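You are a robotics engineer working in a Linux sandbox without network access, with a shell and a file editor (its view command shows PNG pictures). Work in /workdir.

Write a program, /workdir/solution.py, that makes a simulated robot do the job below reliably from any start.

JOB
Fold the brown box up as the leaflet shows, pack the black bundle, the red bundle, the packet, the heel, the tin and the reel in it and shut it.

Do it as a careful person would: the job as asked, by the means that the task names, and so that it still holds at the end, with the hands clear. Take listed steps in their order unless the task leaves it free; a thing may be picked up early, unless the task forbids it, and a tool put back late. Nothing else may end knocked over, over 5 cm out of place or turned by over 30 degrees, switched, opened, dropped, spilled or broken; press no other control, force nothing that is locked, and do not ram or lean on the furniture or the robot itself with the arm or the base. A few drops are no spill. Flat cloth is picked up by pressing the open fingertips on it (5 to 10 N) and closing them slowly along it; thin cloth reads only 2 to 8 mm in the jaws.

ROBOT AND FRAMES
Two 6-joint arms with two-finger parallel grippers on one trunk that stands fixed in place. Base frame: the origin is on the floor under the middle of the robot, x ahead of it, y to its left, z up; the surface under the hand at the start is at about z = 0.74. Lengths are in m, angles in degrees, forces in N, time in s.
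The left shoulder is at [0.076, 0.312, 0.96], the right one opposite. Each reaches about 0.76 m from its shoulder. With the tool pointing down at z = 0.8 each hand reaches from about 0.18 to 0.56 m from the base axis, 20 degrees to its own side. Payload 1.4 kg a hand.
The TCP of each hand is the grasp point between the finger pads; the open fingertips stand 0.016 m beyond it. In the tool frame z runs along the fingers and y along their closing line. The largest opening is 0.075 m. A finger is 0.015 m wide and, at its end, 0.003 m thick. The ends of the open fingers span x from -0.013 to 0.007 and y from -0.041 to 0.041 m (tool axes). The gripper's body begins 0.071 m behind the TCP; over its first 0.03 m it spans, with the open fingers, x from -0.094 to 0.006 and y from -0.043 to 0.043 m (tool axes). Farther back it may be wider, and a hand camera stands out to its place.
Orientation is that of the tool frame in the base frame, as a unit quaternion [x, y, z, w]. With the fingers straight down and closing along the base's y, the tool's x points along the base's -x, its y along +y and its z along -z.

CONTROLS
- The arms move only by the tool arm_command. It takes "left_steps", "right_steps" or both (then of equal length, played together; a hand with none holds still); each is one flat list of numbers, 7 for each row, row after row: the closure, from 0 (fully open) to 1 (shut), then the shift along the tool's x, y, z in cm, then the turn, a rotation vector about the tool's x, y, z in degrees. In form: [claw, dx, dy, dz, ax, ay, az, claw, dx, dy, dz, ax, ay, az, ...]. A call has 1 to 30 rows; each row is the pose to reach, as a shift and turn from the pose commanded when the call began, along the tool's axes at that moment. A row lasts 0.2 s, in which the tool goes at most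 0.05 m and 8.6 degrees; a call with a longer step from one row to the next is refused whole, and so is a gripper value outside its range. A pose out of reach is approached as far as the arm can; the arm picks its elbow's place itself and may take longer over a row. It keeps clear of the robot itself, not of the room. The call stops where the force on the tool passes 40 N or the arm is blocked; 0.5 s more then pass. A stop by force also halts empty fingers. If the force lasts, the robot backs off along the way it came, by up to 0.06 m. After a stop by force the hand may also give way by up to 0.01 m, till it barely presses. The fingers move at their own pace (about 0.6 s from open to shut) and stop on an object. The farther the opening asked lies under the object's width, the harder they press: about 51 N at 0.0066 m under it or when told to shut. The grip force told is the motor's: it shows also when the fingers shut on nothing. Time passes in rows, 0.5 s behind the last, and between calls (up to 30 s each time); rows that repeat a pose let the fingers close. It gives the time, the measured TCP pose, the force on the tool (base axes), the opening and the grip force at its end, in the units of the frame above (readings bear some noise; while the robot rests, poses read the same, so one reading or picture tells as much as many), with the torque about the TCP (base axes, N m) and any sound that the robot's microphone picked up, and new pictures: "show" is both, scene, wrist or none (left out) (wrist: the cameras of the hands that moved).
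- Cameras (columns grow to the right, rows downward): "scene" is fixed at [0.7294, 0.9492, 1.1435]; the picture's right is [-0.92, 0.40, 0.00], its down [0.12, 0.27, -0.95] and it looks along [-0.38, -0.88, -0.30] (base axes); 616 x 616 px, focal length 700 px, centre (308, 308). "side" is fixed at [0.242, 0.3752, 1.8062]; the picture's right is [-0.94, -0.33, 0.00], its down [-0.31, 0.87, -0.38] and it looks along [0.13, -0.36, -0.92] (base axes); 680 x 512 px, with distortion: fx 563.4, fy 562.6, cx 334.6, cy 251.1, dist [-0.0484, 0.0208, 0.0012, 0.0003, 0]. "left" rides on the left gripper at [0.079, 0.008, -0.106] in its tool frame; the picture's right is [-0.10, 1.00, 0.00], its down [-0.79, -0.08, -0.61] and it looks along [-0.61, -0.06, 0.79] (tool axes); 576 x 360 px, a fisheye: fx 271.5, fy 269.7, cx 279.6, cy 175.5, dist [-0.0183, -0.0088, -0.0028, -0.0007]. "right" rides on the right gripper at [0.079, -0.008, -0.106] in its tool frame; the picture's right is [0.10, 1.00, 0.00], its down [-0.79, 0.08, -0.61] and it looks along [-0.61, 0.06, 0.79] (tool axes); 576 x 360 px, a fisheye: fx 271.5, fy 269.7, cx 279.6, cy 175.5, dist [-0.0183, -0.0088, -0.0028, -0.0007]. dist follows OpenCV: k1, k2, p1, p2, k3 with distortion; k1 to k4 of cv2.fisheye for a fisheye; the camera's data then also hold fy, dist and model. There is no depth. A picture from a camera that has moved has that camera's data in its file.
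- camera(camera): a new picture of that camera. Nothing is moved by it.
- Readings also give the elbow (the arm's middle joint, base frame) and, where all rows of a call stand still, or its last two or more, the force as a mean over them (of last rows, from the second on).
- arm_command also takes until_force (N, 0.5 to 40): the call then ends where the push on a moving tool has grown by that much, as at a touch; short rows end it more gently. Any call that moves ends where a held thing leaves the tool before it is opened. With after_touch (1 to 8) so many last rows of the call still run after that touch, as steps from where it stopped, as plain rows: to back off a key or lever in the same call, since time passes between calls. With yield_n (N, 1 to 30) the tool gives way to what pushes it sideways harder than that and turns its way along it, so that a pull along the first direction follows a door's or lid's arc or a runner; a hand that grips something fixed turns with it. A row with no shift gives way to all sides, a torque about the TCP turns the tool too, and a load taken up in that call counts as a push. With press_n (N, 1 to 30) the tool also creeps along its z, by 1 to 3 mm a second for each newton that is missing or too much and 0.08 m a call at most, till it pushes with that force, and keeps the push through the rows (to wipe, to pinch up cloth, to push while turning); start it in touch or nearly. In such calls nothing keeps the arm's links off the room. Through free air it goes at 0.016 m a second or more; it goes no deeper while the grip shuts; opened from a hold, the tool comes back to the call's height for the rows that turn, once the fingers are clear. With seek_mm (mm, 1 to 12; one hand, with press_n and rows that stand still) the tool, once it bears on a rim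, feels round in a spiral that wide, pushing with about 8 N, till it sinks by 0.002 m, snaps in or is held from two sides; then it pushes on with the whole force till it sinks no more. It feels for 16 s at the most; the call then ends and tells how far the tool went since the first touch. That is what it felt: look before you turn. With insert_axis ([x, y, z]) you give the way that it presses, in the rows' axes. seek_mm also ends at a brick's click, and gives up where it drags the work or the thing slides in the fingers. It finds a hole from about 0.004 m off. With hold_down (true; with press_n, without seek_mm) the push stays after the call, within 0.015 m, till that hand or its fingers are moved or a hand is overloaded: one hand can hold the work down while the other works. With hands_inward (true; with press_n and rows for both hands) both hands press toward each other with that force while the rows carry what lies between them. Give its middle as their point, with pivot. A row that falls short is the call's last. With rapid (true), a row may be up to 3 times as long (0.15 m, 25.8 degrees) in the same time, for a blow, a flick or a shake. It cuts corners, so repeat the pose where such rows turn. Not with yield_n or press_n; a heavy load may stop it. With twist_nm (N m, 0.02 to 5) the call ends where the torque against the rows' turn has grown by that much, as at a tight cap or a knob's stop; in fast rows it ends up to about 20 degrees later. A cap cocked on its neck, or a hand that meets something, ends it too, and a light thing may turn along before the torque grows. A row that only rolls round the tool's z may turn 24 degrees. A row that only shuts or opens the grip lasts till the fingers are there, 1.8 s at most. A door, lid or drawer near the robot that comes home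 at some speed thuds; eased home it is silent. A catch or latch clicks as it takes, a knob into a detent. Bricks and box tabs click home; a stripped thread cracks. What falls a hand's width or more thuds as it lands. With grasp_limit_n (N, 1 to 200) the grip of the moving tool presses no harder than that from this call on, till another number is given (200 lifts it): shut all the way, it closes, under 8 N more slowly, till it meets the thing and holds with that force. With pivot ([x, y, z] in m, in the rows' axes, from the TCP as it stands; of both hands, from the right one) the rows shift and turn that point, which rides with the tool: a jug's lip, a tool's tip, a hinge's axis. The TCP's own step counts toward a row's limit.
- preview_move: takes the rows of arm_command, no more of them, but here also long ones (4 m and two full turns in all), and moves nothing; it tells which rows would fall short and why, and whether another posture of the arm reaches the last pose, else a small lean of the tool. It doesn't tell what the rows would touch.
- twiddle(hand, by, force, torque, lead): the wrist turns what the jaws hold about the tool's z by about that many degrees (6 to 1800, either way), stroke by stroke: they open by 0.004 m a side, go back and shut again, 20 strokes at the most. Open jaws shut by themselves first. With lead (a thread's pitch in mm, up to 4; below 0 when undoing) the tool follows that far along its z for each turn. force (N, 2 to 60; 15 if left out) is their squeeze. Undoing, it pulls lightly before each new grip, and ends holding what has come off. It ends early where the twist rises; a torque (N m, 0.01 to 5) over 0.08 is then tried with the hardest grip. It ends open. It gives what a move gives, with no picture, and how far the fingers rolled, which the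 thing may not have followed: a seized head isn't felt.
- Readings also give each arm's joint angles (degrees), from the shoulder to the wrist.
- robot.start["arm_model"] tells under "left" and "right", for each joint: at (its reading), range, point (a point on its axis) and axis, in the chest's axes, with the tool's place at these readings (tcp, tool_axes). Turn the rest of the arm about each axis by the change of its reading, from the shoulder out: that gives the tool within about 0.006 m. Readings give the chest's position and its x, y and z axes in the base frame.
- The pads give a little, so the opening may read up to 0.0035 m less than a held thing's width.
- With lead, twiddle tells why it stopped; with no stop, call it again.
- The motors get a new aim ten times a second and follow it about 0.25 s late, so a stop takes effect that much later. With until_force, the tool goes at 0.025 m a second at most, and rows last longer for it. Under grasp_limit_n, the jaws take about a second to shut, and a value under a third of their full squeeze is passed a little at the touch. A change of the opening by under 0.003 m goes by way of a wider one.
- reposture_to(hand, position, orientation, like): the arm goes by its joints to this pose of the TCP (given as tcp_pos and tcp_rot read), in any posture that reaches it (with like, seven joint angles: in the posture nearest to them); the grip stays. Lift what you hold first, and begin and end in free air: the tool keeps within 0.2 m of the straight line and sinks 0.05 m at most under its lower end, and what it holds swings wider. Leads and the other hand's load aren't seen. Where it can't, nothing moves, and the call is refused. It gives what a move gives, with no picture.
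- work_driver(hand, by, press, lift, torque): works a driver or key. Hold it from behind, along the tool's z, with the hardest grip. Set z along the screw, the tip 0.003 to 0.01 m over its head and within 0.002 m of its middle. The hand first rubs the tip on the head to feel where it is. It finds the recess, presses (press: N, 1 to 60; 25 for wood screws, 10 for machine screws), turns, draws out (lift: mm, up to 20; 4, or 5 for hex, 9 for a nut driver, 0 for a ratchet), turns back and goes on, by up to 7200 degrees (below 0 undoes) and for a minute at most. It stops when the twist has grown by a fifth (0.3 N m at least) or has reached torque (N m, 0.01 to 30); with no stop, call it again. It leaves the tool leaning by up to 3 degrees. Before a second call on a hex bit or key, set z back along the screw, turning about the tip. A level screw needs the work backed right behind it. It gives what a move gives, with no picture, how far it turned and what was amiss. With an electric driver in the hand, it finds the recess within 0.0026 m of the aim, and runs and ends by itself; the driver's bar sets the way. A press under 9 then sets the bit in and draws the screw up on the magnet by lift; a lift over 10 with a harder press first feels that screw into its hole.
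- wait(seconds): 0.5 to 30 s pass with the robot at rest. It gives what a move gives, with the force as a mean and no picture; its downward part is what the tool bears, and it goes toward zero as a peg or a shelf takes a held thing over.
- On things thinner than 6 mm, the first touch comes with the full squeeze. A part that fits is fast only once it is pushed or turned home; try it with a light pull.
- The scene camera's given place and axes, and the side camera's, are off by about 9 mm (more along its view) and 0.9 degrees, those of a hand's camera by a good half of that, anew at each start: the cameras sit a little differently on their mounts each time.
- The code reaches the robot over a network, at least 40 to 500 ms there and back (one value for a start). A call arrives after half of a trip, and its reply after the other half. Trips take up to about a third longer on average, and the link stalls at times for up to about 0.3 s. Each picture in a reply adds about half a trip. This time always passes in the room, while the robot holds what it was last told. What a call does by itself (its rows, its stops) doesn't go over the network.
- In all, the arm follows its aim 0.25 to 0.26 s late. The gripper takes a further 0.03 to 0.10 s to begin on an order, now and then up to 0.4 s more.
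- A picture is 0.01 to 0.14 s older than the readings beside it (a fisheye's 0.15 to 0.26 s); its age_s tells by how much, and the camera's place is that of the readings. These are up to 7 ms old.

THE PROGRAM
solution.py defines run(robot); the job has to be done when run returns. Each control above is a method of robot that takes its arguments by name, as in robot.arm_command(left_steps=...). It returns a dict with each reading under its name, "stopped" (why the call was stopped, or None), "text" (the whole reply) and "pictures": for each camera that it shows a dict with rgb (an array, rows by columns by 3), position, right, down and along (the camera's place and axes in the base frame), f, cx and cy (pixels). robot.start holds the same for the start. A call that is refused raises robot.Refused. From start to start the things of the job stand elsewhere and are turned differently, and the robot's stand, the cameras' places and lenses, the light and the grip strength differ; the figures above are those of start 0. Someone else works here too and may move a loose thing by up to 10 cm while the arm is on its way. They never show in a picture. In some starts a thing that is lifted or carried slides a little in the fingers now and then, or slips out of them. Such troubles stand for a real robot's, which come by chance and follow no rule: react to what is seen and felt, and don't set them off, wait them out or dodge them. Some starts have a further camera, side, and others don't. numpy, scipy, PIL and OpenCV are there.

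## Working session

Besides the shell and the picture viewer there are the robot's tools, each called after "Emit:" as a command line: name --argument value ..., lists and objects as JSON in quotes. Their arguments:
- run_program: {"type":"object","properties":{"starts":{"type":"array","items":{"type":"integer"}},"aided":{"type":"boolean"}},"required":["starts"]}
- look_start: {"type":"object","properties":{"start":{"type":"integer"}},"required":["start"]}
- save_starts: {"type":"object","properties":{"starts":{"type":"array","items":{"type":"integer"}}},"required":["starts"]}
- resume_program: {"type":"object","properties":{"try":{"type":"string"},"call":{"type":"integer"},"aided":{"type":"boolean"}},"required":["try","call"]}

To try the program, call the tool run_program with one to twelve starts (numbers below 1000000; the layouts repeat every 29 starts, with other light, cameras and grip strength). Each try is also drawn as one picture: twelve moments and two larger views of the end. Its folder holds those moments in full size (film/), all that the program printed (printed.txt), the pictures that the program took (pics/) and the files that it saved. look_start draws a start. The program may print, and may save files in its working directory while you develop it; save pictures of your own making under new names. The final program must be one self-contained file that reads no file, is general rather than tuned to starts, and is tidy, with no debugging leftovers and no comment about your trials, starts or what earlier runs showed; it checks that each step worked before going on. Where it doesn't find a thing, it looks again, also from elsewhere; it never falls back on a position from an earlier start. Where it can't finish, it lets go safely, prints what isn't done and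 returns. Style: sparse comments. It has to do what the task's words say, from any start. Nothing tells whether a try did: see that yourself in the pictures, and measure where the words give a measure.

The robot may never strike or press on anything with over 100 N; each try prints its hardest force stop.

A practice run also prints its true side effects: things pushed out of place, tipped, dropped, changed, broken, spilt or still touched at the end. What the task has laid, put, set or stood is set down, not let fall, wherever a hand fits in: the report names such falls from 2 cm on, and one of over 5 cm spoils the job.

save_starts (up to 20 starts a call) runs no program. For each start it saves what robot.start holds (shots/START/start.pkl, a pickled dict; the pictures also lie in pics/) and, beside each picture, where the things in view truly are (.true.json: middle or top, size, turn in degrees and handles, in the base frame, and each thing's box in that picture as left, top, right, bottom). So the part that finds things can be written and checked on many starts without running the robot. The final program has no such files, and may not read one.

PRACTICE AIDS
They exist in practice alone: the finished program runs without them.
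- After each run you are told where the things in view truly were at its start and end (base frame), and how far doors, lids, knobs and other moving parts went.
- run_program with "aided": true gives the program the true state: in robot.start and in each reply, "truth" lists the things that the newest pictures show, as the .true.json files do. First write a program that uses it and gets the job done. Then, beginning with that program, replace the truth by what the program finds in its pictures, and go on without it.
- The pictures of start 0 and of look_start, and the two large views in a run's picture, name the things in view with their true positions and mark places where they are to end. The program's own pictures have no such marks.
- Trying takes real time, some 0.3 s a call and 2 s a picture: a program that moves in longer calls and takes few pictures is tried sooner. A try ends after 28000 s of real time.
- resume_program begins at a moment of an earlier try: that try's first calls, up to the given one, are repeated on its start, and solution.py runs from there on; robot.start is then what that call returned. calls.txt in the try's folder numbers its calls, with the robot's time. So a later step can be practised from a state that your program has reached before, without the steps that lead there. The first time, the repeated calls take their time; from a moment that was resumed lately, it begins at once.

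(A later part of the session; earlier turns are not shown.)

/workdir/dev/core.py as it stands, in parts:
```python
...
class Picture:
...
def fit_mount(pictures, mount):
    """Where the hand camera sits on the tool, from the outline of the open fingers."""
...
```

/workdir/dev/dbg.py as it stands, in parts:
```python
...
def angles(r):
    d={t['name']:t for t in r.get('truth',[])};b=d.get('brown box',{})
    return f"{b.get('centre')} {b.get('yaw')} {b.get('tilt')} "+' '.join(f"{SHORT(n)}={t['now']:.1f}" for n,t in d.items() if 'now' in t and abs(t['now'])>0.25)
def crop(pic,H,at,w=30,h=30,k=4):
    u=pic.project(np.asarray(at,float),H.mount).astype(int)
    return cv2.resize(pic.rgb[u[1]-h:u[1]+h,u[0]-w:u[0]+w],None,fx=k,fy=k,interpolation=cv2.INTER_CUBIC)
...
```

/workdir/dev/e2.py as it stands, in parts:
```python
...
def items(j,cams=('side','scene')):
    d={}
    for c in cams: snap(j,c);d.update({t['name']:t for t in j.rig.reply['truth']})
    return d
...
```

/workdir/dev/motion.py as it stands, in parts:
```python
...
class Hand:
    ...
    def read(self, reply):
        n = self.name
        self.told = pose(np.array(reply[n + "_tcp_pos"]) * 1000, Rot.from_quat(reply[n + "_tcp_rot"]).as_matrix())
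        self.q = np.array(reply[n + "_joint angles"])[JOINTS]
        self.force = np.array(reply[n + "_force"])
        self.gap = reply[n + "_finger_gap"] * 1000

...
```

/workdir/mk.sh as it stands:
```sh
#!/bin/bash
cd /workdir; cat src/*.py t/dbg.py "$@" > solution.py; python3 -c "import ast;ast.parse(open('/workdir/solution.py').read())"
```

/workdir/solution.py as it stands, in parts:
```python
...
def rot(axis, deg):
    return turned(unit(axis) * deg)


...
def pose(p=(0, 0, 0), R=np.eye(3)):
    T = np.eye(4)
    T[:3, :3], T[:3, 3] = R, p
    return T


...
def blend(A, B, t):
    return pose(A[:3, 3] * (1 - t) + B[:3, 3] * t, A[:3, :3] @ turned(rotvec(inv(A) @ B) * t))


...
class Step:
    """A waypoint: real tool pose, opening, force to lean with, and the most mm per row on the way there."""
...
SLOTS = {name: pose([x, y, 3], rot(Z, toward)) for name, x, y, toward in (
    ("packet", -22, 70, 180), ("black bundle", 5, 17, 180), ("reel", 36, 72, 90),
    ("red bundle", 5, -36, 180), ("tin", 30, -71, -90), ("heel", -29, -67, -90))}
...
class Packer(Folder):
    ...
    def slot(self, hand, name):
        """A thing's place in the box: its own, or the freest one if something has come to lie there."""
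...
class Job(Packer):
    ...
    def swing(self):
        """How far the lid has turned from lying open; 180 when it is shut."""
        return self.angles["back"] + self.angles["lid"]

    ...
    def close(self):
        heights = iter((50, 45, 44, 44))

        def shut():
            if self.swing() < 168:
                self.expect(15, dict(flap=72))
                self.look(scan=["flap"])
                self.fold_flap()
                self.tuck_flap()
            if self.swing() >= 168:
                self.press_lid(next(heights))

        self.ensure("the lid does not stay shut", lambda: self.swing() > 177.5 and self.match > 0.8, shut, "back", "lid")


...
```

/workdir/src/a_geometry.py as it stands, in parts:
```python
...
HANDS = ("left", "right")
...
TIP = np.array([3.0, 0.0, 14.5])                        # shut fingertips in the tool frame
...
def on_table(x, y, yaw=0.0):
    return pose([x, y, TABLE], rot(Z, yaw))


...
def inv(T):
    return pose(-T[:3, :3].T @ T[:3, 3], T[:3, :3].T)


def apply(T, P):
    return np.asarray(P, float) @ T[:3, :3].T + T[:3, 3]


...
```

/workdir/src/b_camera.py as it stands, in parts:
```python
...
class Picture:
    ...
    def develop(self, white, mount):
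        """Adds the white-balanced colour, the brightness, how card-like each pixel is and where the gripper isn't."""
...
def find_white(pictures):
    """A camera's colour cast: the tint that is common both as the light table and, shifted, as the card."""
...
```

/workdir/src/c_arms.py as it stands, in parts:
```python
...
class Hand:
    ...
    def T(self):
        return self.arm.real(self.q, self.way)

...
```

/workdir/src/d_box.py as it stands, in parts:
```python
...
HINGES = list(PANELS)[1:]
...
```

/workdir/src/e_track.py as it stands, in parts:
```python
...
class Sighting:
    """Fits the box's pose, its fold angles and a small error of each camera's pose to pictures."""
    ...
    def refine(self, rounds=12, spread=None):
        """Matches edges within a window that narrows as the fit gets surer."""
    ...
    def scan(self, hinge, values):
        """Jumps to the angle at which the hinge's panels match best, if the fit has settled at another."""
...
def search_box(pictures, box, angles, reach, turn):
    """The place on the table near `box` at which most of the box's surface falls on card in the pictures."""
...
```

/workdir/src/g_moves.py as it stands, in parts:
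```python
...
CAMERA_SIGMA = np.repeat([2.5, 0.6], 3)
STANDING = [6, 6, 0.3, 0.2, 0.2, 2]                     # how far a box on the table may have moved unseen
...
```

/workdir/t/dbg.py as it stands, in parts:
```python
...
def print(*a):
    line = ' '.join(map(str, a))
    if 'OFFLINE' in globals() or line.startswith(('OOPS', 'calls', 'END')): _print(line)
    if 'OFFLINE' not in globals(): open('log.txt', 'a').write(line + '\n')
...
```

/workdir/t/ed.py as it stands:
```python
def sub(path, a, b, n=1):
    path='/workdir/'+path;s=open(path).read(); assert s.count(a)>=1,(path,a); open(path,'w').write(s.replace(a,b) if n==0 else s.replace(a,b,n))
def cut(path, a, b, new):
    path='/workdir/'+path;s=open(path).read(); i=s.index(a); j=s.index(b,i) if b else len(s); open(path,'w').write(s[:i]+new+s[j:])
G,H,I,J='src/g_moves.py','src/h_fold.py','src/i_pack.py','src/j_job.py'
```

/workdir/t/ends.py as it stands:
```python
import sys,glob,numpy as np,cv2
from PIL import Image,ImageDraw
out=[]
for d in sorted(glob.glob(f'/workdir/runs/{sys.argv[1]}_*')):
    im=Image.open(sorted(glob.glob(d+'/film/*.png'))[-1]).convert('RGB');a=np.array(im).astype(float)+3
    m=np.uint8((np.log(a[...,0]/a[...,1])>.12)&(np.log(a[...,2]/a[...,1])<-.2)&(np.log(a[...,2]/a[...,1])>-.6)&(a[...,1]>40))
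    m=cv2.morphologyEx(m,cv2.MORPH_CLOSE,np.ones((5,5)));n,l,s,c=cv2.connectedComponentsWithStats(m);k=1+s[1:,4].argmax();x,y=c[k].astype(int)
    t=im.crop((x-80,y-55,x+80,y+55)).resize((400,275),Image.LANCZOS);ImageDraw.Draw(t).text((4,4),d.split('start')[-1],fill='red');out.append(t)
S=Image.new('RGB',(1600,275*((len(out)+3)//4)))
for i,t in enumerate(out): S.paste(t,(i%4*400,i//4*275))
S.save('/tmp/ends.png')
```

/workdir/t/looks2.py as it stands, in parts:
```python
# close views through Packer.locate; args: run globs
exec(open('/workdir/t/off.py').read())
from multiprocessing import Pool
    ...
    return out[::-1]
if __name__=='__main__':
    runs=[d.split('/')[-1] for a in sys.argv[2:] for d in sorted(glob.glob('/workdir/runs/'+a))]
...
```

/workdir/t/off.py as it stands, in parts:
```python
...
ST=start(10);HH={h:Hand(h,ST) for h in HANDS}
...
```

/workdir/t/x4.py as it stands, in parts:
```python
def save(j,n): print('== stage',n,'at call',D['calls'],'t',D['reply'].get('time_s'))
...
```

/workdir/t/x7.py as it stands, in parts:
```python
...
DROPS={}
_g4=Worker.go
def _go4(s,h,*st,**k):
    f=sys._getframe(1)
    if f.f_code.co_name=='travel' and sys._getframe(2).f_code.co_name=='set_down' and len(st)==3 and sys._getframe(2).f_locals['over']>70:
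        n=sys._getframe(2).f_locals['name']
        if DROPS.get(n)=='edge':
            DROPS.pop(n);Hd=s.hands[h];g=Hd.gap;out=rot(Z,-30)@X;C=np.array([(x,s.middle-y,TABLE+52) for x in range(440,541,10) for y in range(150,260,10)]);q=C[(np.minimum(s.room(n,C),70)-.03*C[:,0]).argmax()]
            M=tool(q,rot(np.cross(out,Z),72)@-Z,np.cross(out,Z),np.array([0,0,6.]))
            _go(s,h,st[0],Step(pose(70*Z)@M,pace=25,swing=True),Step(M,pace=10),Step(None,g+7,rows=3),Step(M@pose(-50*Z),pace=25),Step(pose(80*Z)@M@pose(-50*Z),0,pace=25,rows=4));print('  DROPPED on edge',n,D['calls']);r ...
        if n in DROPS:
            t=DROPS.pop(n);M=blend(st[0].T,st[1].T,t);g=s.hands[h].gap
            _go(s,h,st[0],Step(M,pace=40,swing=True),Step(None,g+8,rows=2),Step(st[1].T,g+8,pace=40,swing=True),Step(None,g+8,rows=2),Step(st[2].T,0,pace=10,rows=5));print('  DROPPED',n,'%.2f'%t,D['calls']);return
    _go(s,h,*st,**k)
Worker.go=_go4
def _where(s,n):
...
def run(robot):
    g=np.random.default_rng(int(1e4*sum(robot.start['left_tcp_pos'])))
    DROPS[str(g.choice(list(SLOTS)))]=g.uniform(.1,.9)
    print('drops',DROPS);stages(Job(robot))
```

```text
truly, at the start (base frame, m): brown box middle [0.411, 0.011, 0.741], turned -87.0 degrees; black bundle middle [0.266, 0.263, 0.75], turned 41.0 degrees; brown box inside top [0.413, 0.011, 0.743], turned -87.0 degrees; red bundle middle [0.258, -0.293, 0.75], turned -11.0 degrees; packet middle [0.618, 0.263, 0.751], turned 145.0 degrees; heel middle [0.469, -0.181, 0.751], turned 151.0 degrees; tin middle [0.417, -0.29, 0.75], turned -37.0 degrees; reel middle [0.459, 0.259, 0.755], turned -71.0 degrees; brown box right front ear middle [0.313, -0.125, 0.741], turned to -0.0 degrees (shut 90.0, open 0.0); brown box right side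 middle [0.418, -0.12, 0.741], turned to 0.0 degrees (shut 90.0, open 0.0); brown box front wall middle [0.307, 0.006, 0.741], turned to -0.0 degrees (shut 90.0, open 0.0); brown box wall top middle [0.279, 0.004, 0.741], turned to -0.0 degrees (shut 90.0, open 0.0); brown box inner wall middle [0.252, 0.003, 0.741], turned to -0.0 degrees (shut 90.0, open 0.0); brown box right back ear middle [0.521, -0.114, 0.741], turned to 0.0 degrees (shut 90.0, open 0.0); brown box back wall middle [0.515, 0.017, 0.741], turned to -0.0 degrees (shut 90.0, open 0.0); brown box left front ear middle [0.299, 0.136, 0.741], turned to -0.0 degrees (shut 90.0, open 0.0)
truly, at the end (base frame, m): brown box middle [0.385, 0.008, 0.741], turned -65.0 degrees; black bundle middle [0.374, 0.035, 0.753], turned 117.0 degrees; brown box inside top [0.386, 0.008, 0.743], turned -65.0 degrees; red bundle middle [0.399, -0.003, 0.753], turned -66.0 degrees; packet middle [0.337, 0.061, 0.754], turned -155.0 degrees; heel middle [0.394, -0.067, 0.754], turned -157.0 degrees; tin middle [0.449, -0.042, 0.753], turned 52.0 degrees; reel middle [0.39, 0.085, 0.758], turned -165.0 degrees; brown box right front ear middle [0.349, -0.095, 0.766], turned to 89.6 degrees (shut 90.0, open 0.0); brown box left lid wing middle [0.345, 0.102, 0.769], turned to 90.4 degrees (shut 90.0, open 0.0); brown box left side middle [0.339, 0.104, 0.766], turned to 89.6 degrees (shut 90.0, open 0.0); brown box left back ear middle [0.42, 0.112, 0.766], turned to 89.7 degrees (shut 90.0, open 0.0); brown box right side middle [0.43, -0.089, 0.766], turned to 89.6 degrees (shut 90.0, open 0.0); brown box right lid wing middle [0.432, -0.083, 0.769], turned to 90.0 degrees (shut 90.0, open 0.0); brown box wall top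 middle [0.316, -0.025, 0.791], turned to 80.4 degrees (shut 90.0, open 0.0); brown box left front ear middle [0.283, 0.046, 0.766], turned to 89.6 degrees (shut 90.0, open 0.0)
truly, parts that move: brown box right front ear turns from 90 (shut) to 0 (open) degrees: -0 at the start, -12.1 to 147.6 on the way, 89.6 at the end; brown box right side turns from 90 (shut) to 0 (open) degrees: 0 at the start, 0 to 140.4 on the way, 89.6 at the end; brown box front wall turns from 90 (shut) to 0 (open) degrees: -0 at the start, -0 to 90.6 on the way, 89.5 at the end; brown box wall top turns from 90 (shut) to 0 (open) degrees: -0 at the start, -0 to 97.8 on the way, 80.4 at the end; brown box inner wall turns from 90 (shut) to 0 (open) degrees: -0 at the start, -0 to 109.7 on the way, 98.7 at the end; brown box right back ear turns from 90 (shut) to 0 (open) degrees: 0 at the start, -12.1 to 165.6 on the way, 90.5 at the end; brown box back wall turns from 90 (shut) to 0 (open) degrees: -0 at the start, -1.1 to 90.6 on the way, 87.5 at the end; brown box left front ear turns from 90 (shut) to 0 (open) degrees: -0 at the start, -58.5 to 149.9 on the way, 89.6 at the end
The box is folded, packed and shut.

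start 71649: the program ran to its end; ended at 1307 s after 635 calls; force stops 0; side effects: none; picture: runs/105_start71649/film.png
truly, at the start (base frame, m): brown box middle [0.377, -0.077, 0.741], turned -73.0 degrees; black bundle middle [0.255, 0.158, 0.75], turned 124.0 degrees; brown box inside top [0.378, -0.077, 0.743], turned -73.0 degrees; red bundle middle [0.264, -0.337, 0.75], turned 143.0 degrees; packet middle [0.587, 0.159, 0.751], turned -19.0 degrees; heel middle [0.612, -0.233, 0.751], turned -81.0 degrees; tin middle [0.554, -0.32, 0.75], turned 46.0 degrees; reel middle [0.39, 0.211, 0.755], turned -130.0 degrees; yellow duster middle [0.323, -0.677, 0.74]; brown box left front ear middle [0.238, 0.018, 0.741], turned to -0.0 degrees (shut 90.0, open 0.0); brown box left side middle [0.339, 0.048, 0.741], turned to 0.0 degrees (shut 90.0, open 0.0); brown box front wall middle [0.277, -0.107, 0.741], turned to -0.0 degrees (shut 90.0, open 0.0); brown box wall top middle [0.251, -0.115, 0.741], turned to -0.0 degrees (shut 90.0, open 0.0); brown box inner wall middle [0.224, -0.123, 0.741], turned to -0.0 degrees (shut 90.0, open 0.0); brown box left back ear middle [0.438, 0.078, 0.741], turned to 0.0 degrees (shut 90.0, open 0.0); brown box back wall middle [0.476, -0.047, 0.741], turned to -0.0 degrees (shut 90.0, open 0.0)
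truly, at the end (base frame, m): brown box middle [0.391, -0.02, 0.741], turned -67.0 degrees; black bundle middle [0.388, 0.006, 0.753], turned 111.0 degrees; brown box inside top [0.393, -0.019, 0.743], turned -67.0 degrees; red bundle middle [0.405, -0.035, 0.753], turned 112.0 degrees; packet middle [0.343, 0.036, 0.754], turned 22.0 degrees; heel middle [0.391, -0.088, 0.754], turned 24.0 degrees; tin middle [0.455, -0.068, 0.753], turned 142.0 degrees; brown box right front ear middle [0.351, -0.121, 0.766], turned to 89.6 degrees (shut 90.0, open 0.0); brown box right side middle [0.433, -0.118, 0.766], turned to 89.7 degrees (shut 90.0, open 0.0); brown box wall top middle [0.321, -0.049, 0.791], turned to 79.6 degrees (shut 90.0, open 0.0); brown box left lid wing middle [0.356, 0.076, 0.768], turned to 90.0 degrees (shut 90.0, open 0.0); brown box left side middle [0.35, 0.078, 0.766], turned to 89.7 degrees (shut 90.0, open 0.0); brown box right lid wing middle [0.435, -0.112, 0.768], turned to 90.4 degrees (shut 90.0, open 0.0); brown box left back ear middle [0.43, 0.082, 0.766], turned to 89.5 degrees (shut 90.0, open 0.0); brown box front wall middle [0.318, -0.051, 0.766], turned to 89.5 degrees (shut 90.0, open 0.0); brown box inner wall middle [0.325, -0.048, 0.768], turned to 99.4 degrees (shut 90.0, open 0.0)
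truly, parts that move: brown box left front ear turns from 90 (shut) to 0 (open) degrees: -0 at the start, -72.1 to 151.6 on the way, 89.6 at the end; brown box left side turns from 90 (shut) to 0 (open) degrees: 0 at the start, 0 to 158.8 on the way, 89.7 at the end; brown box front wall turns from 90 (shut) to 0 (open) degrees: -0 at the start, -0 to 90.6 on the way, 89.5 at the end; brown box wall top turns from 90 (shut) to 0 (open) degrees: -0 at the start, -0 to 98.1 on the way, 79.6 at the end; brown box inner wall turns from 90 (shut) to 0 (open) degrees: -0 at the start, -0 to 110.6 on the way, 99.4 at the end; brown box left back ear turns from 90 (shut) to 0 (open) degrees: 0 at the start, -72 to 169.3 on the way, 89.5 at the end; brown box back wall turns from 90 (shut) to 0 (open) degrees: -0 at the start, -0.9 to 90.5 on the way, 87.5 at the end; brown box right front ear turns from 90 (shut) to 0 (open) degrees: -0 at the start, -9.8 to 147.8 on the way, 89.6 at the end
The box is folded, packed and shut.

start 72723: the program ran to its end; ended at 1282 s after 684 calls; force stops 0; side effects: none; picture: runs/105_start72723/film.png
truly, at the start (base frame, m): brown box middle [0.375, -0.068, 0.741], turned -100.0 degrees; black bundle middle [0.246, 0.162, 0.75], turned 114.0 degrees; brown box inside top [0.377, -0.069, 0.743], turned -100.0 degrees; red bundle middle [0.286, -0.375, 0.75], turned 101.0 degrees; packet middle [0.429, 0.123, 0.751], turned -164.0 degrees; heel middle [0.511, -0.302, 0.751], turned -174.0 degrees; tin middle [0.307, -0.296, 0.75], turned -68.0 degrees; reel middle [0.423, 0.192, 0.755], turned -59.0 degrees; brown box left front ear middle [0.295, 0.079, 0.741], turned to -0.0 degrees (shut 90.0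, open 0.0); brown box left side middle [0.398, 0.061, 0.741], turned to 0.0 degrees (shut 90.0, open 0.0); brown box right side middle [0.352, -0.197, 0.741], turned to 0.0 degrees (shut 90.0, open 0.0); brown box right front ear middle [0.249, -0.179, 0.741], turned to -0.0 degrees (shut 90.0, open 0.0); brown box right back ear middle [0.454, -0.215, 0.741], turned to 0.0 degrees (shut 90.0, open 0.0); brown box front wall middle [0.273, -0.05, 0.741], turned to -0.0 degrees (shut 90.0, open 0.0); brown box wall top middle [0.245, -0.045, 0.741], turned to -0.0 degrees (shut 90.0, open 0.0); brown box inner wall middle [0.219, -0.04, 0.741], turned to -0.0 degrees (shut 90.0, open 0.0)
truly, at the end (base frame, m): brown box middle [0.384, -0.019, 0.741], turned -68.0 degrees; black bundle middle [0.375, 0.008, 0.753], turned 112.0 degrees; brown box inside top [0.386, -0.019, 0.743], turned -68.0 degrees; red bundle middle [0.395, -0.033, 0.753], turned 112.0 degrees; heel middle [0.385, -0.093, 0.754], turned 22.0 degrees; tin middle [0.444, -0.069, 0.753], turned 23.0 degrees; brown box right front ear middle [0.342, -0.119, 0.766], turned to 89.6 degrees (shut 90.0, open 0.0); brown box right lid wing middle [0.425, -0.113, 0.776], turned to 90.4 degrees (shut 90.0, open 0.0); brown box left lid wing middle [0.35, 0.077, 0.776], turned to 90.6 degrees (shut 90.0, open 0.0); brown box right side middle [0.424, -0.118, 0.766], turned to 89.3 degrees (shut 90.0, open 0.0); brown box left side middle [0.345, 0.08, 0.766], turned to 89.5 degrees (shut 90.0, open 0.0); brown box wall top middle [0.314, -0.047, 0.791], turned to 79.1 degrees (shut 90.0, open 0.0); brown box lid flap middle [0.321, -0.044, 0.778], turned to 89.3 degrees (shut 90.0, open 0.0); brown box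 left back ear middle [0.425, 0.082, 0.766], turned to 89.8 degrees (shut 90.0, open 0.0); brown box front wall middle [0.31, -0.048, 0.766], turned to 89.5 degrees (shut 90.0, open 0.0); brown box inner wall middle [0.317, -0.046, 0.768], turned to 99.9 degrees (shut 90.0, open 0.0)
truly, parts that move: brown box left front ear turns from 90 (shut) to 0 (open) degrees: -0 at the start, -61.4 to 150.9 on the way, 89.6 at the end; brown box left side turns from 90 (shut) to 0 (open) degrees: 0 at the start, 0 to 155.5 on the way, 89.5 at the end; brown box right side turns from 90 (shut) to 0 (open) degrees: 0 at the start, 0 to 144.4 on the way, 89.3 at the end; brown box right front ear turns from 90 (shut) to 0 (open) degrees: -0 at the start, -23.1 to 147.2 on the way, 89.6 at the end; brown box right back ear turns from 90 (shut) to 0 (open) degrees: 0 at the start, -23.1 to 163 on the way, 86.7 at the end; brown box front wall turns from 90 (shut) to 0 (open) degrees: -0 at the start, -0 to 90.6 on the way, 89.5 at the end; brown box wall top turns from 90 (shut) to 0 (open) degrees: -0 at the start, -0 to 97.6 on the way, 79.1 at the end; brown box inner wall turns from 90 (shut) to 0 (open) degrees: -0 at the start, -0 to 110.1 on the way, 99.9 at the end
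The box is folded, packed and shut.
```

```bash
cd /workdir; cat > t/inside.py <<'EOF'
import sys,glob
from PIL import Image,ImageDraw
R=sys.argv[1:];S=Image.new('RGB',(1440,300*len(R)))
for j,r in enumerate(R):
    d=glob.glob(f'/workdir/runs/{r}')[0];key=lambda f:int(f.split('/')[-1].split('_')[0])
    L,Rr=(sorted(glob.glob(d+f'/pics/*_{h}.png'),key=key) for h in('left','right'))
    for i,(f,box) in enumerate(((L[-8],(130,20,450,220)),(Rr[-8],(130,20,450,220)),(L[-1],(130,20,450,220)))):
        t=Image.open(f).convert('RGB').crop(box).resize((480,300),Image.LANCZOS);ImageDraw.Draw(t).text((4,4),d[-6:]+' '+f.split('/')[-1],fill='red');S.paste(t,(i*480,j*300))
S.save('/tmp/a.png')
EOF
python3 t/inside.py 105_start60900 105_start64125 105_start71649 105_start72723; python3 t/ends.py 105; tail -32 runs/105_start72723/calls.txt | awk '{printf "%s %s %s; ",$1,$2,substr($4,1,3)}'
```

```text
653 1208.3 arm; 654 1209.3 arm; 655 1210.3 arm; 656 1211.3 arm; 657 1211.6 cam; 658 1211.7 cam; 659 1212.9 arm; 660 1213.9 arm; 661 1214.9 arm; 662 1215.9 arm; 663 1217.0 arm; 664 1218.0 arm; 665 1219.0 arm; 666 1220.0 arm; 667 1221.0 arm; 668 1222.6 arm; 669 1223.6 arm; 670 1223.9 cam; 671 1224.0 cam; 672 1225.6 arm; 673 1226.8 arm; 674 1227.8 arm; 675 1228.8 arm; 676 1229.8 arm; 677 1230.7 arm; 678 1234.7 arm; 679 1255.3 wai; 680 1257.5 arm; 681 1278.1 wai; 682 1281.5 arm; 683 1281.8 cam; 684 1281.9 cam; 
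```

View /tmp/a.png

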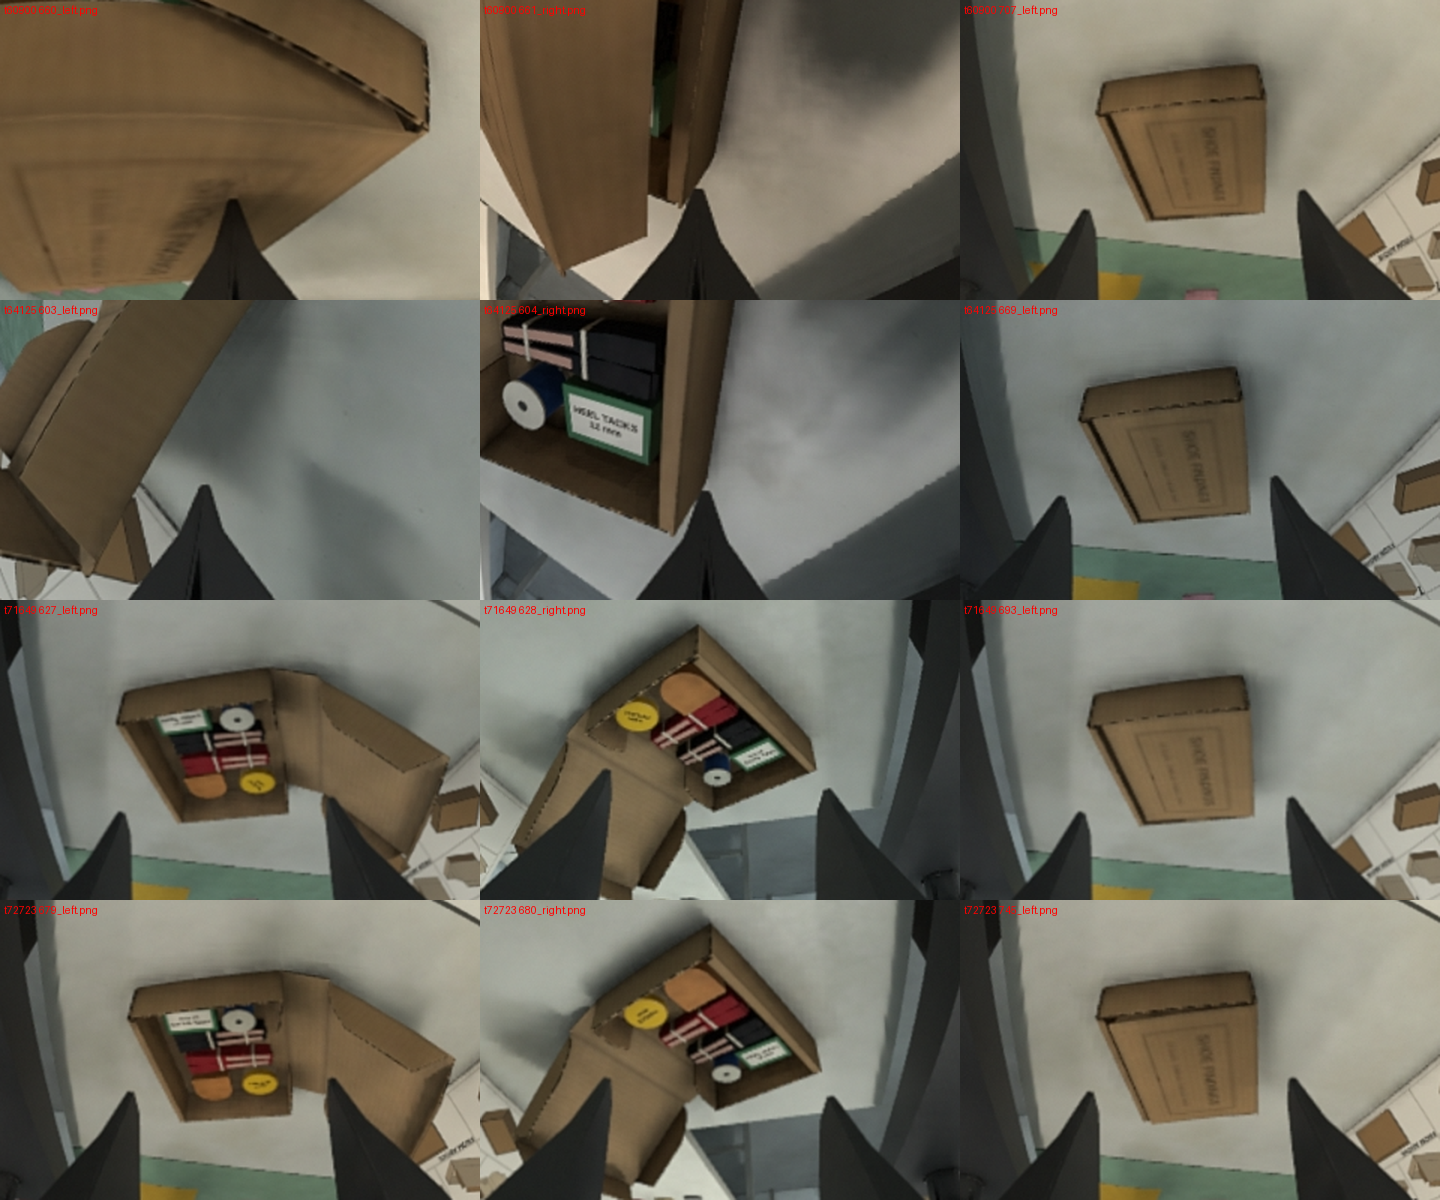

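View /tmp/ends.png

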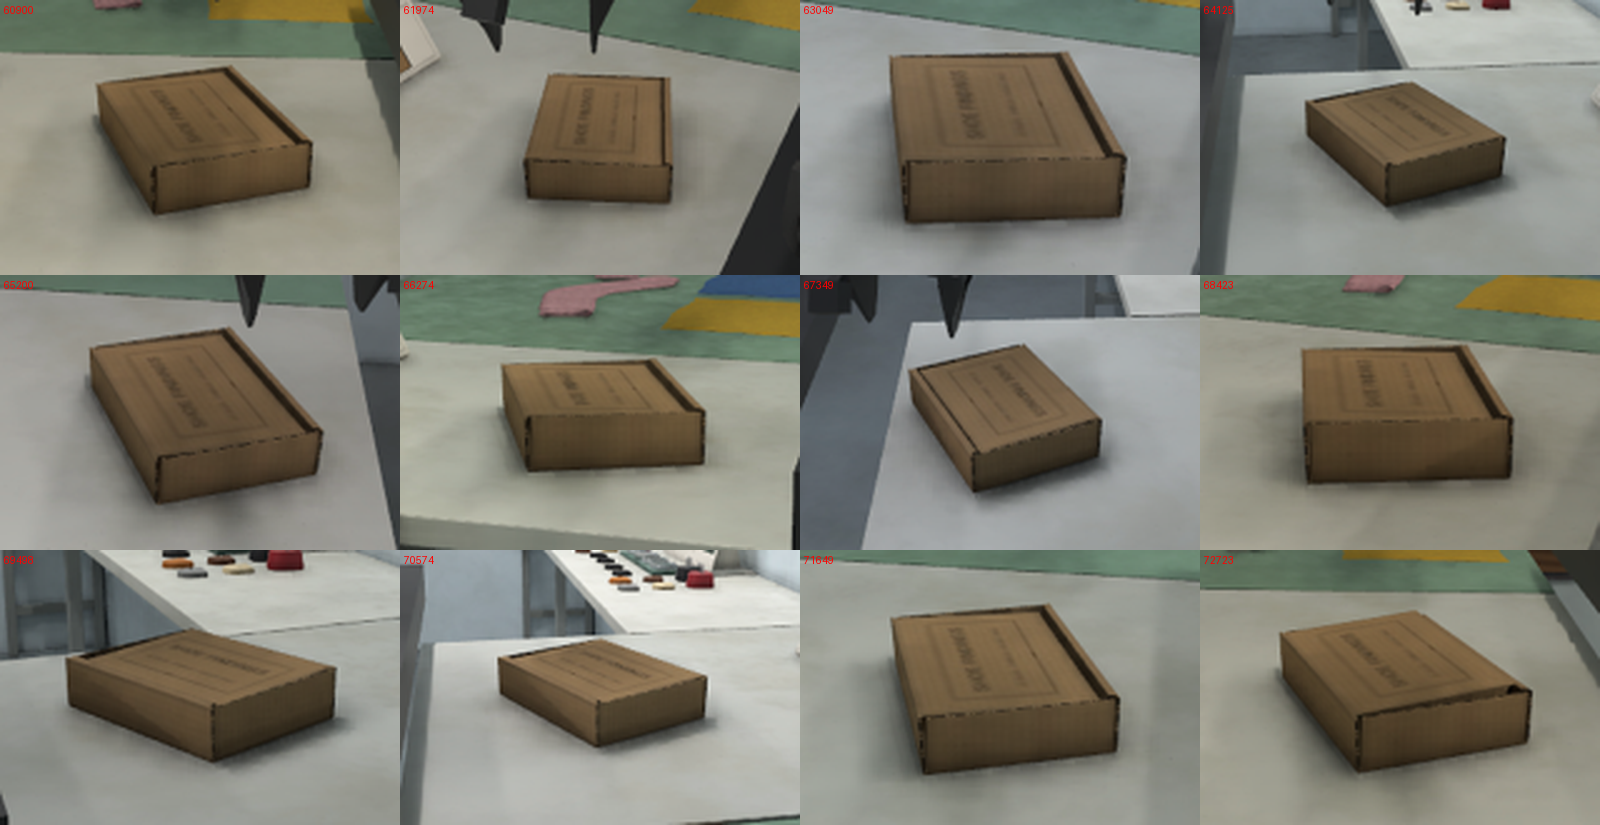

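```bash
cd /workdir && for d in runs/103_* runs/094_*; do grep -q "END ok" $d/printed.txt && echo "${d: -5} $(grep -E '^ +fol ' $d/log.txt | tail -3 | awk '{printf "%s %s|",$3,$6}' | sed 's/\[[^|]*//g') $(grep -E 'look' $d/log.txt | tail -1 | cut -c1-130)"; done; ls runs/103_start20301; grep -n "def dshots" -A14 t/off.py; python3 - <<'EOF'
import glob
from PIL import Image
F=sorted(glob.glob('/workdir/runs/105_start60900/pics/*_right.png'),key=lambda f:int(f.split('/')[-1].split('_')[0]))
S=Image.new('RGB',(960,200))
for i,f in enumerate(F[-12:-9]): S.paste(Image.open(f).convert('RGB').crop((130,20,450,220)),(i*320,0))
S.save('/tmp/a.png')
EOF
```

```text
20301 0.5 51]|0.8 51]|0.8 50]| #1050 look ensure lr n153 s0.98 box err [1, 1, 0] 0 top=80(+4) Lbear=90(-5) Rfear=90(-6)
21375 0.0 50]|0.0 49]|0.0 48]| #631 look ensure lr n139 s0.97 box err [1, 2, 0] 0 top=79(+5) Lfear=90(-7) Lbear=90(-5) Rfear=90(-6) Rwing=91(-12)
23527 0.1 51]|0.1 50]|0.1 50]| #669 look ensure lr n138 s0.98 box err [0, 0, 0] -0 Lbear=91(-6) Rfear=90(-6)
24601 0.0 49]|0.0 48]|0.0 49]| #632 look ensure lr n139 s0.99 box err [0, 1, 0] 0 Lbear=90(-5) Lwing=92(+4) Rfear=90(-6)
26750 0.0 50]|0.0 50]|0.0 49]| #656 look ensure lr n132 s0.99 box err [0, 0, 0] 0 Lbear=90(-5) Rfear=90(-6)
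27830 1.5 53]|2.0 53]|2.3 51]| #674 look ensure lr n144 s0.98 box err [2, 2, 0] 0 top=81(+6) Lbear=90(-4) Rfear=90(-7)
29979 0.0 50]|0.0 49]|0.0 49]| #796 look ensure lr n140 s0.98 box err [0, 0, 0] -0 top=79(+8) Lbear=90(+11) Lwing=91(+5) Rfear=90(-6) Rwing=90(-4)
31053 0.4 52]|0.8 52]|0.9 51]| #654 look ensure lr n138 s0.99 box err [1, 1, 0] 0 top=81(+7) Lbear=91(-6) Rfear=90(-7)
32127 0.0 49]|0.0 47]|0.0 48]| #649 look ensure lr n143 s0.97 box err [2, -1, 0] 0 top=80(+7) Lfear=90(-6) Lbear=90(-4) Lwing=91(+4) Rfear=90(-7) Rwing=91(-4?)
rt137 0.2 51]|0.5 52]|0.7 51]| #742 look ensure lr n142 s0.97 box err [1, 0, 0] -0 top=79(+8) Lbear=89(-4) Rfear=90(-6)
rt138 0.0 49]|0.0 49]|0.0 49]| #620 look ensure lr n141 s0.98 box err [0, 0, 0] 0 top=80(+7) Rfear=90(-6)
rt140 0.4 49]|0.3 50]|0.2 50]| #611 look ensure lr n138 s0.99 box err [0, 0, 0] 0 Lfear=90(-5) Rfear=90(-7)
rt141 0.1 50]|0.0 50]|0.0 50]| #680 look ensure lr n141 s0.98 box err [1, 0, 0] -0 top=81(+6) Lbear=92(-7) Rfear=90(-6)
rt143 0.0 49]|0.0 49]|0.1 50]| #668 look ensure lr n137 s0.99 box err [1, -2, 0] 0 Lbear=90(-4) Lwing=90(+4) Rfear=90(-6)
t6306 0.5 52]|0.6 50]|0.7 51]| #605 look ensure lr n137 s0.99 box err [1, 1, 0] -0 Lfear=90(-5) Lbear=90(-4) Rfear=90(-7)
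t8338 0.5 53]|0.7 52]|0.8 50]| #627 look ensure lr n140 s0.99 box err [-1, 1, 0] 0 Lbear=90(-5) Rfear=90(-7)
t9325 0.0 48]|0.0 48]|0.0 48]| #665 look ensure lr n139 s0.98 box err [0, 0, 0] 0 top=77(+10) Lfear=90(-6) Lbear=90(+8) Rfear=90(-7)
calls.txt
film
film.png
log.txt
pics
printed.txt
replies.txt
shots.pkl
solution.py
108:def dshots(run,calls=None):
109-    P=shots(run);cal=[p.cal for p in P if hasattr(p,'cal')][-1];box=None
110-    for p in P:
111-        if hasattr(p,'look'): box=p.look[1]
112-        p.state=box
113-    P=[p for p in P if calls is None or calls(p)]
114-    for p in P: m,e,w=cal[p.hand];p.tip=apply(p.T@inv(m),TIP);p.develop(w,m)
115-    return P
```

View /tmp/a.png

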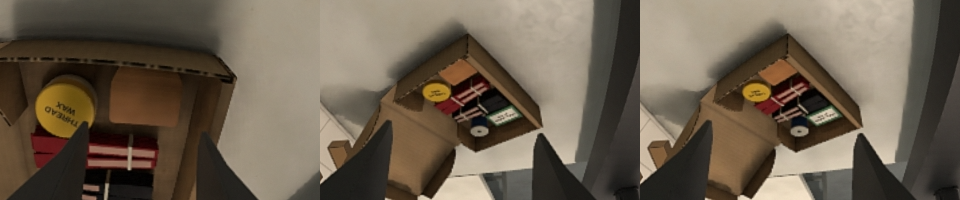

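```bash
cd /workdir; sed -n '/^class Sighting/,/^def search_box/p' src/e_track.py; cat > t/lid.py <<'EOF'
exec(open('/workdir/t/off.py').read())
W=dict(zip((40045,41120,42194,43243,44317,45392,46468,47546,48620,49695,50763,51825,60900,61974,63049,64125,65200,66274,67349,68423,69498,70574,71649,72723),
 (8,9,9,8,11,8,10,8,10,13,8,10,9,10,9,10,9,9,10,8,9,9,8,16)))
key=lambda f:int(f.split('/')[-1].split('_')[0])
def load(f,h):
    p=Picture(dict(json.load(open(f[:-4]+'.json')),rgb=np.array(Image.open(f).convert('RGB'))));p.hand=h;p.gap=75;return p
def final(k):
    d=glob.glob(f'/workdir/runs/10[45]_start{k}')[0];out=[]
    for h in HANDS:
        F=sorted(glob.glob(d+f'/pics/*_{h}.png'),key=key);own=[load(f,h) for f in F[1:5]]
        w,m=find_white(own),fit_mount(own,HH[h].mount);p=load(F[-1],h);p.tip=apply(p.T@inv(m),TIP);p.develop(w,m);out.append(p)
    A=dict.fromkeys(HINGES,90.)|dict(top=82,inner=98,back=89,lid=91);Dt=dict.fromkeys(HINGES,1.5)
    box=search_box(out[:1],on_table(392,-5,24),A,60,12)
    for p in out:
        b=search_box([p],on_table(392,-5,24),A,60,12);p.T=box@inv(b)@p.T
        for _ in range(2): p.T=Sighting([p],box,A,[.01]*6,Dt|dict(lid=5),np.repeat([6,2],3)).refine().cameras[0]
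    return out,box,A,Dt
if __name__=='__main__':
    R={k:final(k) for k in W};pickle.dump({k:([vars(p) for p in v[0]],*v[1:]) for k,v in R.items()},open('/tmp/lid.pkl','wb'))
    for k,(P,box,A,Dt) in sorted(R.items(),key=lambda kv:W[kv[0]]):
        s=Sighting(P,box,A,STANDING,Dt|dict(back=5,lid=5),CAMERA_SIGMA).refine();a=s.angles['back']+s.angles['lid']
        for n in('back','lid'): s.scan(n,np.arange(-4,126,3.))
        print(k,'true %.1f'%(180-(W[k]-11.9)/1.33),'refined %.1f scanned %.1f share %.2f'%(a,s.angles['back']+s.angles['lid'],s.share))
EOF
time python3 t/lid.py
```

```text
class Sighting:
    """Fits the box's pose, its fold angles and a small error of each camera's pose to pictures."""

    def __init__(self, pictures, box, angles, box_sigma, angle_sigma, camera_sigma):
        self.pictures, self.start = pictures, (box, np.array([angles[n] for n in HINGES]))
        self.sigma = np.r_[box_sigma, [angle_sigma[n] for n in HINGES], np.tile(camera_sigma, len(pictures))]
        self.set(np.zeros(len(self.sigma)))

    def set(self, x):
        self.x = x
        self.box = self.start[0] @ nudge(x[:6])
        self.angles = dict(zip(HINGES, self.start[1] + x[6:20]))
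        self.cameras = [pose(p.tip) @ nudge(e) @ pose(-p.tip) @ p.T for p, e in zip(self.pictures, x[20:].reshape(-1, 6))]
        self.shape = Shape(self.box, self.angles)

    def edges(self, among=True):
        return [Edges(p, camera, self.shape, among) for p, camera in zip(self.pictures, self.cameras)]

    def jacobian(self, i, edges):
        g, P, R = edges.slope, edges.at, self.start[0][:3, :3]
        J = np.zeros((len(g), len(self.x)))
        J[:, :6] = np.c_[g @ R, np.radians(np.cross(P - self.box[:3, 3], g)) @ R]
        swing = np.cross(self.shape.axes, P[:, None] - self.shape.pivots)
        J[:, 6:20] = np.radians((swing * g[:, None]).sum(-1)) * CARRIES[PIECE_PANEL[edges.index]]
        J[:, 20 + 6 * i:26 + 6 * i] = -np.c_[g, np.radians(np.cross(P - self.pictures[i].tip, g))]
        return J

    def refine(self, rounds=12, spread=None):
        """Matches edges within a window that narrows as the fit gets surer."""
        prior = np.diag(1 / self.sigma ** 2)
        window = np.diag(self.sigma ** 2) if spread is None else spread
        for _ in range(rounds):
            H, b, matched, expected = prior.copy(), -prior @ self.x, 0, 0
            for i, edges in enumerate(self.edges()):
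                if not len(edges.index):
                    continue
                J = self.jacobian(i, edges)
                noise = np.where(edges.outline, 0.35 + 0.3 * edges.scale, 0.5 + 0.9 * edges.scale)
                doubt = np.sqrt(np.minimum(((J @ window) * J).sum(1), 900) + noise ** 2)
                offsets = OFFSETS * np.maximum(doubt / 4.5, 0.4)[:, None]
                near = np.exp(-0.5 * (offsets / doubt[:, None]) ** 2)
                weight = edges.score(offsets) ** 3 * near + 1e-9
                total = weight.sum(1)
                shift = (weight * offsets).sum(1) / total
                spreading = (weight * (offsets - shift[:, None]) ** 2).sum(1) / total
                sure = weight.max(1) / (weight.max(1) + np.where(edges.outline, 0.03, 0.02))
                w = sure / (noise ** 2 + 0.5 * spreading + 0.15 * doubt ** 2) * np.clip(1 - spreading / doubt ** 2, 0.1, 1)
                H += J.T @ (J * w[:, None])
                b += J.T @ (w * shift)
                clear = edges.outline & (sample(edges.picture.free, edges.px).min(1) > 0.9)
                matched, expected = matched + (sure[clear] > 0.6).sum(), expected + clear.sum()
            self.covariance = np.linalg.inv(H)
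            self.set(self.x + self.covariance @ b)
            window = 0.4 * window + 0.6 * self.covariance
        self.matched, self.share = matched, matched / max(expected, 1)
        self.doubt = dict(zip(HINGES, np.sqrt(np.diag(self.covariance))[6:20]))
        return self

    def scan(self, hinge, values):
        """Jumps to the angle at which the hinge's panels match best, if the fit has settled at another."""
        k, scores = HINGES.index(hinge), []
        among = CARRIES[PIECE_PANEL, k] & ~(PIECE_CREASE & (PIECE_PANEL == k + 1))
        for value in values:
            shape, total = Shape(self.box, {**self.angles, hinge: value}), 0
            for edges in (Edges(p, camera, shape, among) for p, camera in zip(self.pictures, self.cameras)):
                if len(edges.index):
                    score = edges.score(np.outer(0.5 + edges.scale, [-1, 0, 1])).max(1)
                    total += (score - 0.35) @ (edges.broadside * (sample(edges.picture.free, edges.px).min(1) > 0.9))
            scores.append(total - 0.6 * np.log1p(((value - self.start[1][k]) / self.sigma[6 + k]) ** 2))
        best = values[np.argmax(scores)]
        if abs(best - self.angles[hinge]) > 4:
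            self.start[1][k], self.x[6 + k] = best, 0
            self.set(self.x)
            self.refine(5, self.covariance + np.diag(np.eye(len(self.x))[6 + k] * 9))


def search_box(pictures, box, angles, reach, turn):
40045 true 182.9 refined 179.9 scanned 179.9 share 1.00
43243 true 182.9 refined 179.9 scanned 179.9 share 1.00
45392 true 182.9 refined 179.8 scanned 179.8 share 1.00
47546 true 182.9 refined 180.0 scanned 180.0 share 0.99
50763 true 182.9 refined 180.0 scanned 180.0 share 1.00
68423 true 182.9 refined 180.4 scanned 180.4 share 0.99
71649 true 182.9 refined 180.3 scanned 180.3 share 0.99
41120 true 182.2 refined 179.9 scanned 179.9 share 0.99
42194 true 182.2 refined 180.0 scanned 180.0 share 1.00
60900 true 182.2 refined 180.2 scanned 180.2 share 1.00
63049 true 182.2 refined 180.0 scanned 180.0 share 1.00
65200 true 182.2 refined 179.9 scanned 179.9 share 1.00
66274 true 182.2 refined 179.9 scanned 179.9 share 1.00
69498 true 182.2 refined 179.9 scanned 179.9 share 0.99
70574 true 182.2 refined 180.0 scanned 180.0 share 1.00
46468 true 181.4 refined 179.9 scanned 179.9 share 0.99
48620 true 181.4 refined 179.9 scanned 179.9 share 0.99
51825 true 181.4 refined 180.0 scanned 180.0 share 1.00
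61974 true 181.4 refined 179.9 scanned 179.9 share 0.99
64125 true 181.4 refined 180.0 scanned 180.0 share 1.00
67349 true 181.4 refined 180.0 scanned 180.0 share 0.99
44317 true 180.7 refined 179.8 scanned 179.8 share 1.00
49695 true 179.2 refined 179.9 scanned 179.9 share 1.00
72723 true 176.9 refined 178.4 scanned 178.4 share 0.98
real	0m32.604s
user	0m31.803s
sys	0m0.742s
```

```bash
cd /workdir && cmp solution.py keep/solution_104.py && diff -r src keep/src_104 && cat > /tmp/e4.py <<'EOF'
exec(open('/workdir/t/ed.py').read())
sub(J,'iter((50, 45, 44, 44))','iter((48, 45, 44, 44))')
sub(J,'self.swing() > 177.5','self.swing() > 179.2')
cut('t/x7.py','def _go4','Worker.go=_go4','''def _go4(s,h,*st,**k):
    f=sys._getframe(1);u=sys._getframe(2)
    leg=0 if f.f_code.co_name=='set_down' and st[0].swing else 1 if f.f_code.co_name=='travel' and u.f_code.co_name=='set_down' and len(st)==3 else None
    if leg is not None:
        L=(f,u)[leg].f_locals;n=L['name']
        if L['over']>70 and n in DROPS and int(DROPS[n])==leg:
            t=DROPS.pop(n);M=blend(s.hands[h].goal,st[leg].T,t%1);g=s.hands[h].gap
            _go(s,h,Step(M,pace=40,swing=True),Step(None,g+8,rows=2),Step(st[leg].T,g+8,pace=40,swing=True),Step(None,g+8,rows=2),Step(st[-1].T,0,pace=10,rows=5));print('  DROPPED',n,'%.2f'%t,D['calls']);return
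    _go(s,h,*st,**k)
''')
sub('t/x7.py','g.uniform(.1,.9)','g.uniform(.5,1.95)')
EOF
python3 /tmp/e4.py && python3 t/d3.py "[(355,-30)]" && cat runs/105_start72723/printed.txt; ls runs | tail -2
```

```text
FAILED close the lid does not stay shut
355 -30 {'r:shift_box<flap_in': (5, 5)}
The box is folded, packed and shut.
105_start71649
105_start72723
```

```bash
cd /workdir && cp -r src keep/src_106 && ./mk.sh t/x4.py t/x7.py && python3 - <<'EOF'
exec(open('/workdir/t/off.py').read())
class _R:
    class Refused(Exception): pass
    start=ST
j=Job(_R());j.box=on_table(400,0,28);j.angles['front']=90
for n in ('packet','black bundle','reel'): j.packed[n]=SLOTS[n];j.loose.remove(n)
j.packed['red bundle']=pose([0,-70,3],rot(Z,10));j.loose.remove('red bundle');j.places=dict.fromkeys(SLOTS)
t=time.time();print(j.slot('right','tin')[:2,3],j.slot('right','heel')[:2,3],time.time()-t)
EOF
```

```text
[ 10. -25.] [-35. -30.] 0.11359763145446777
```

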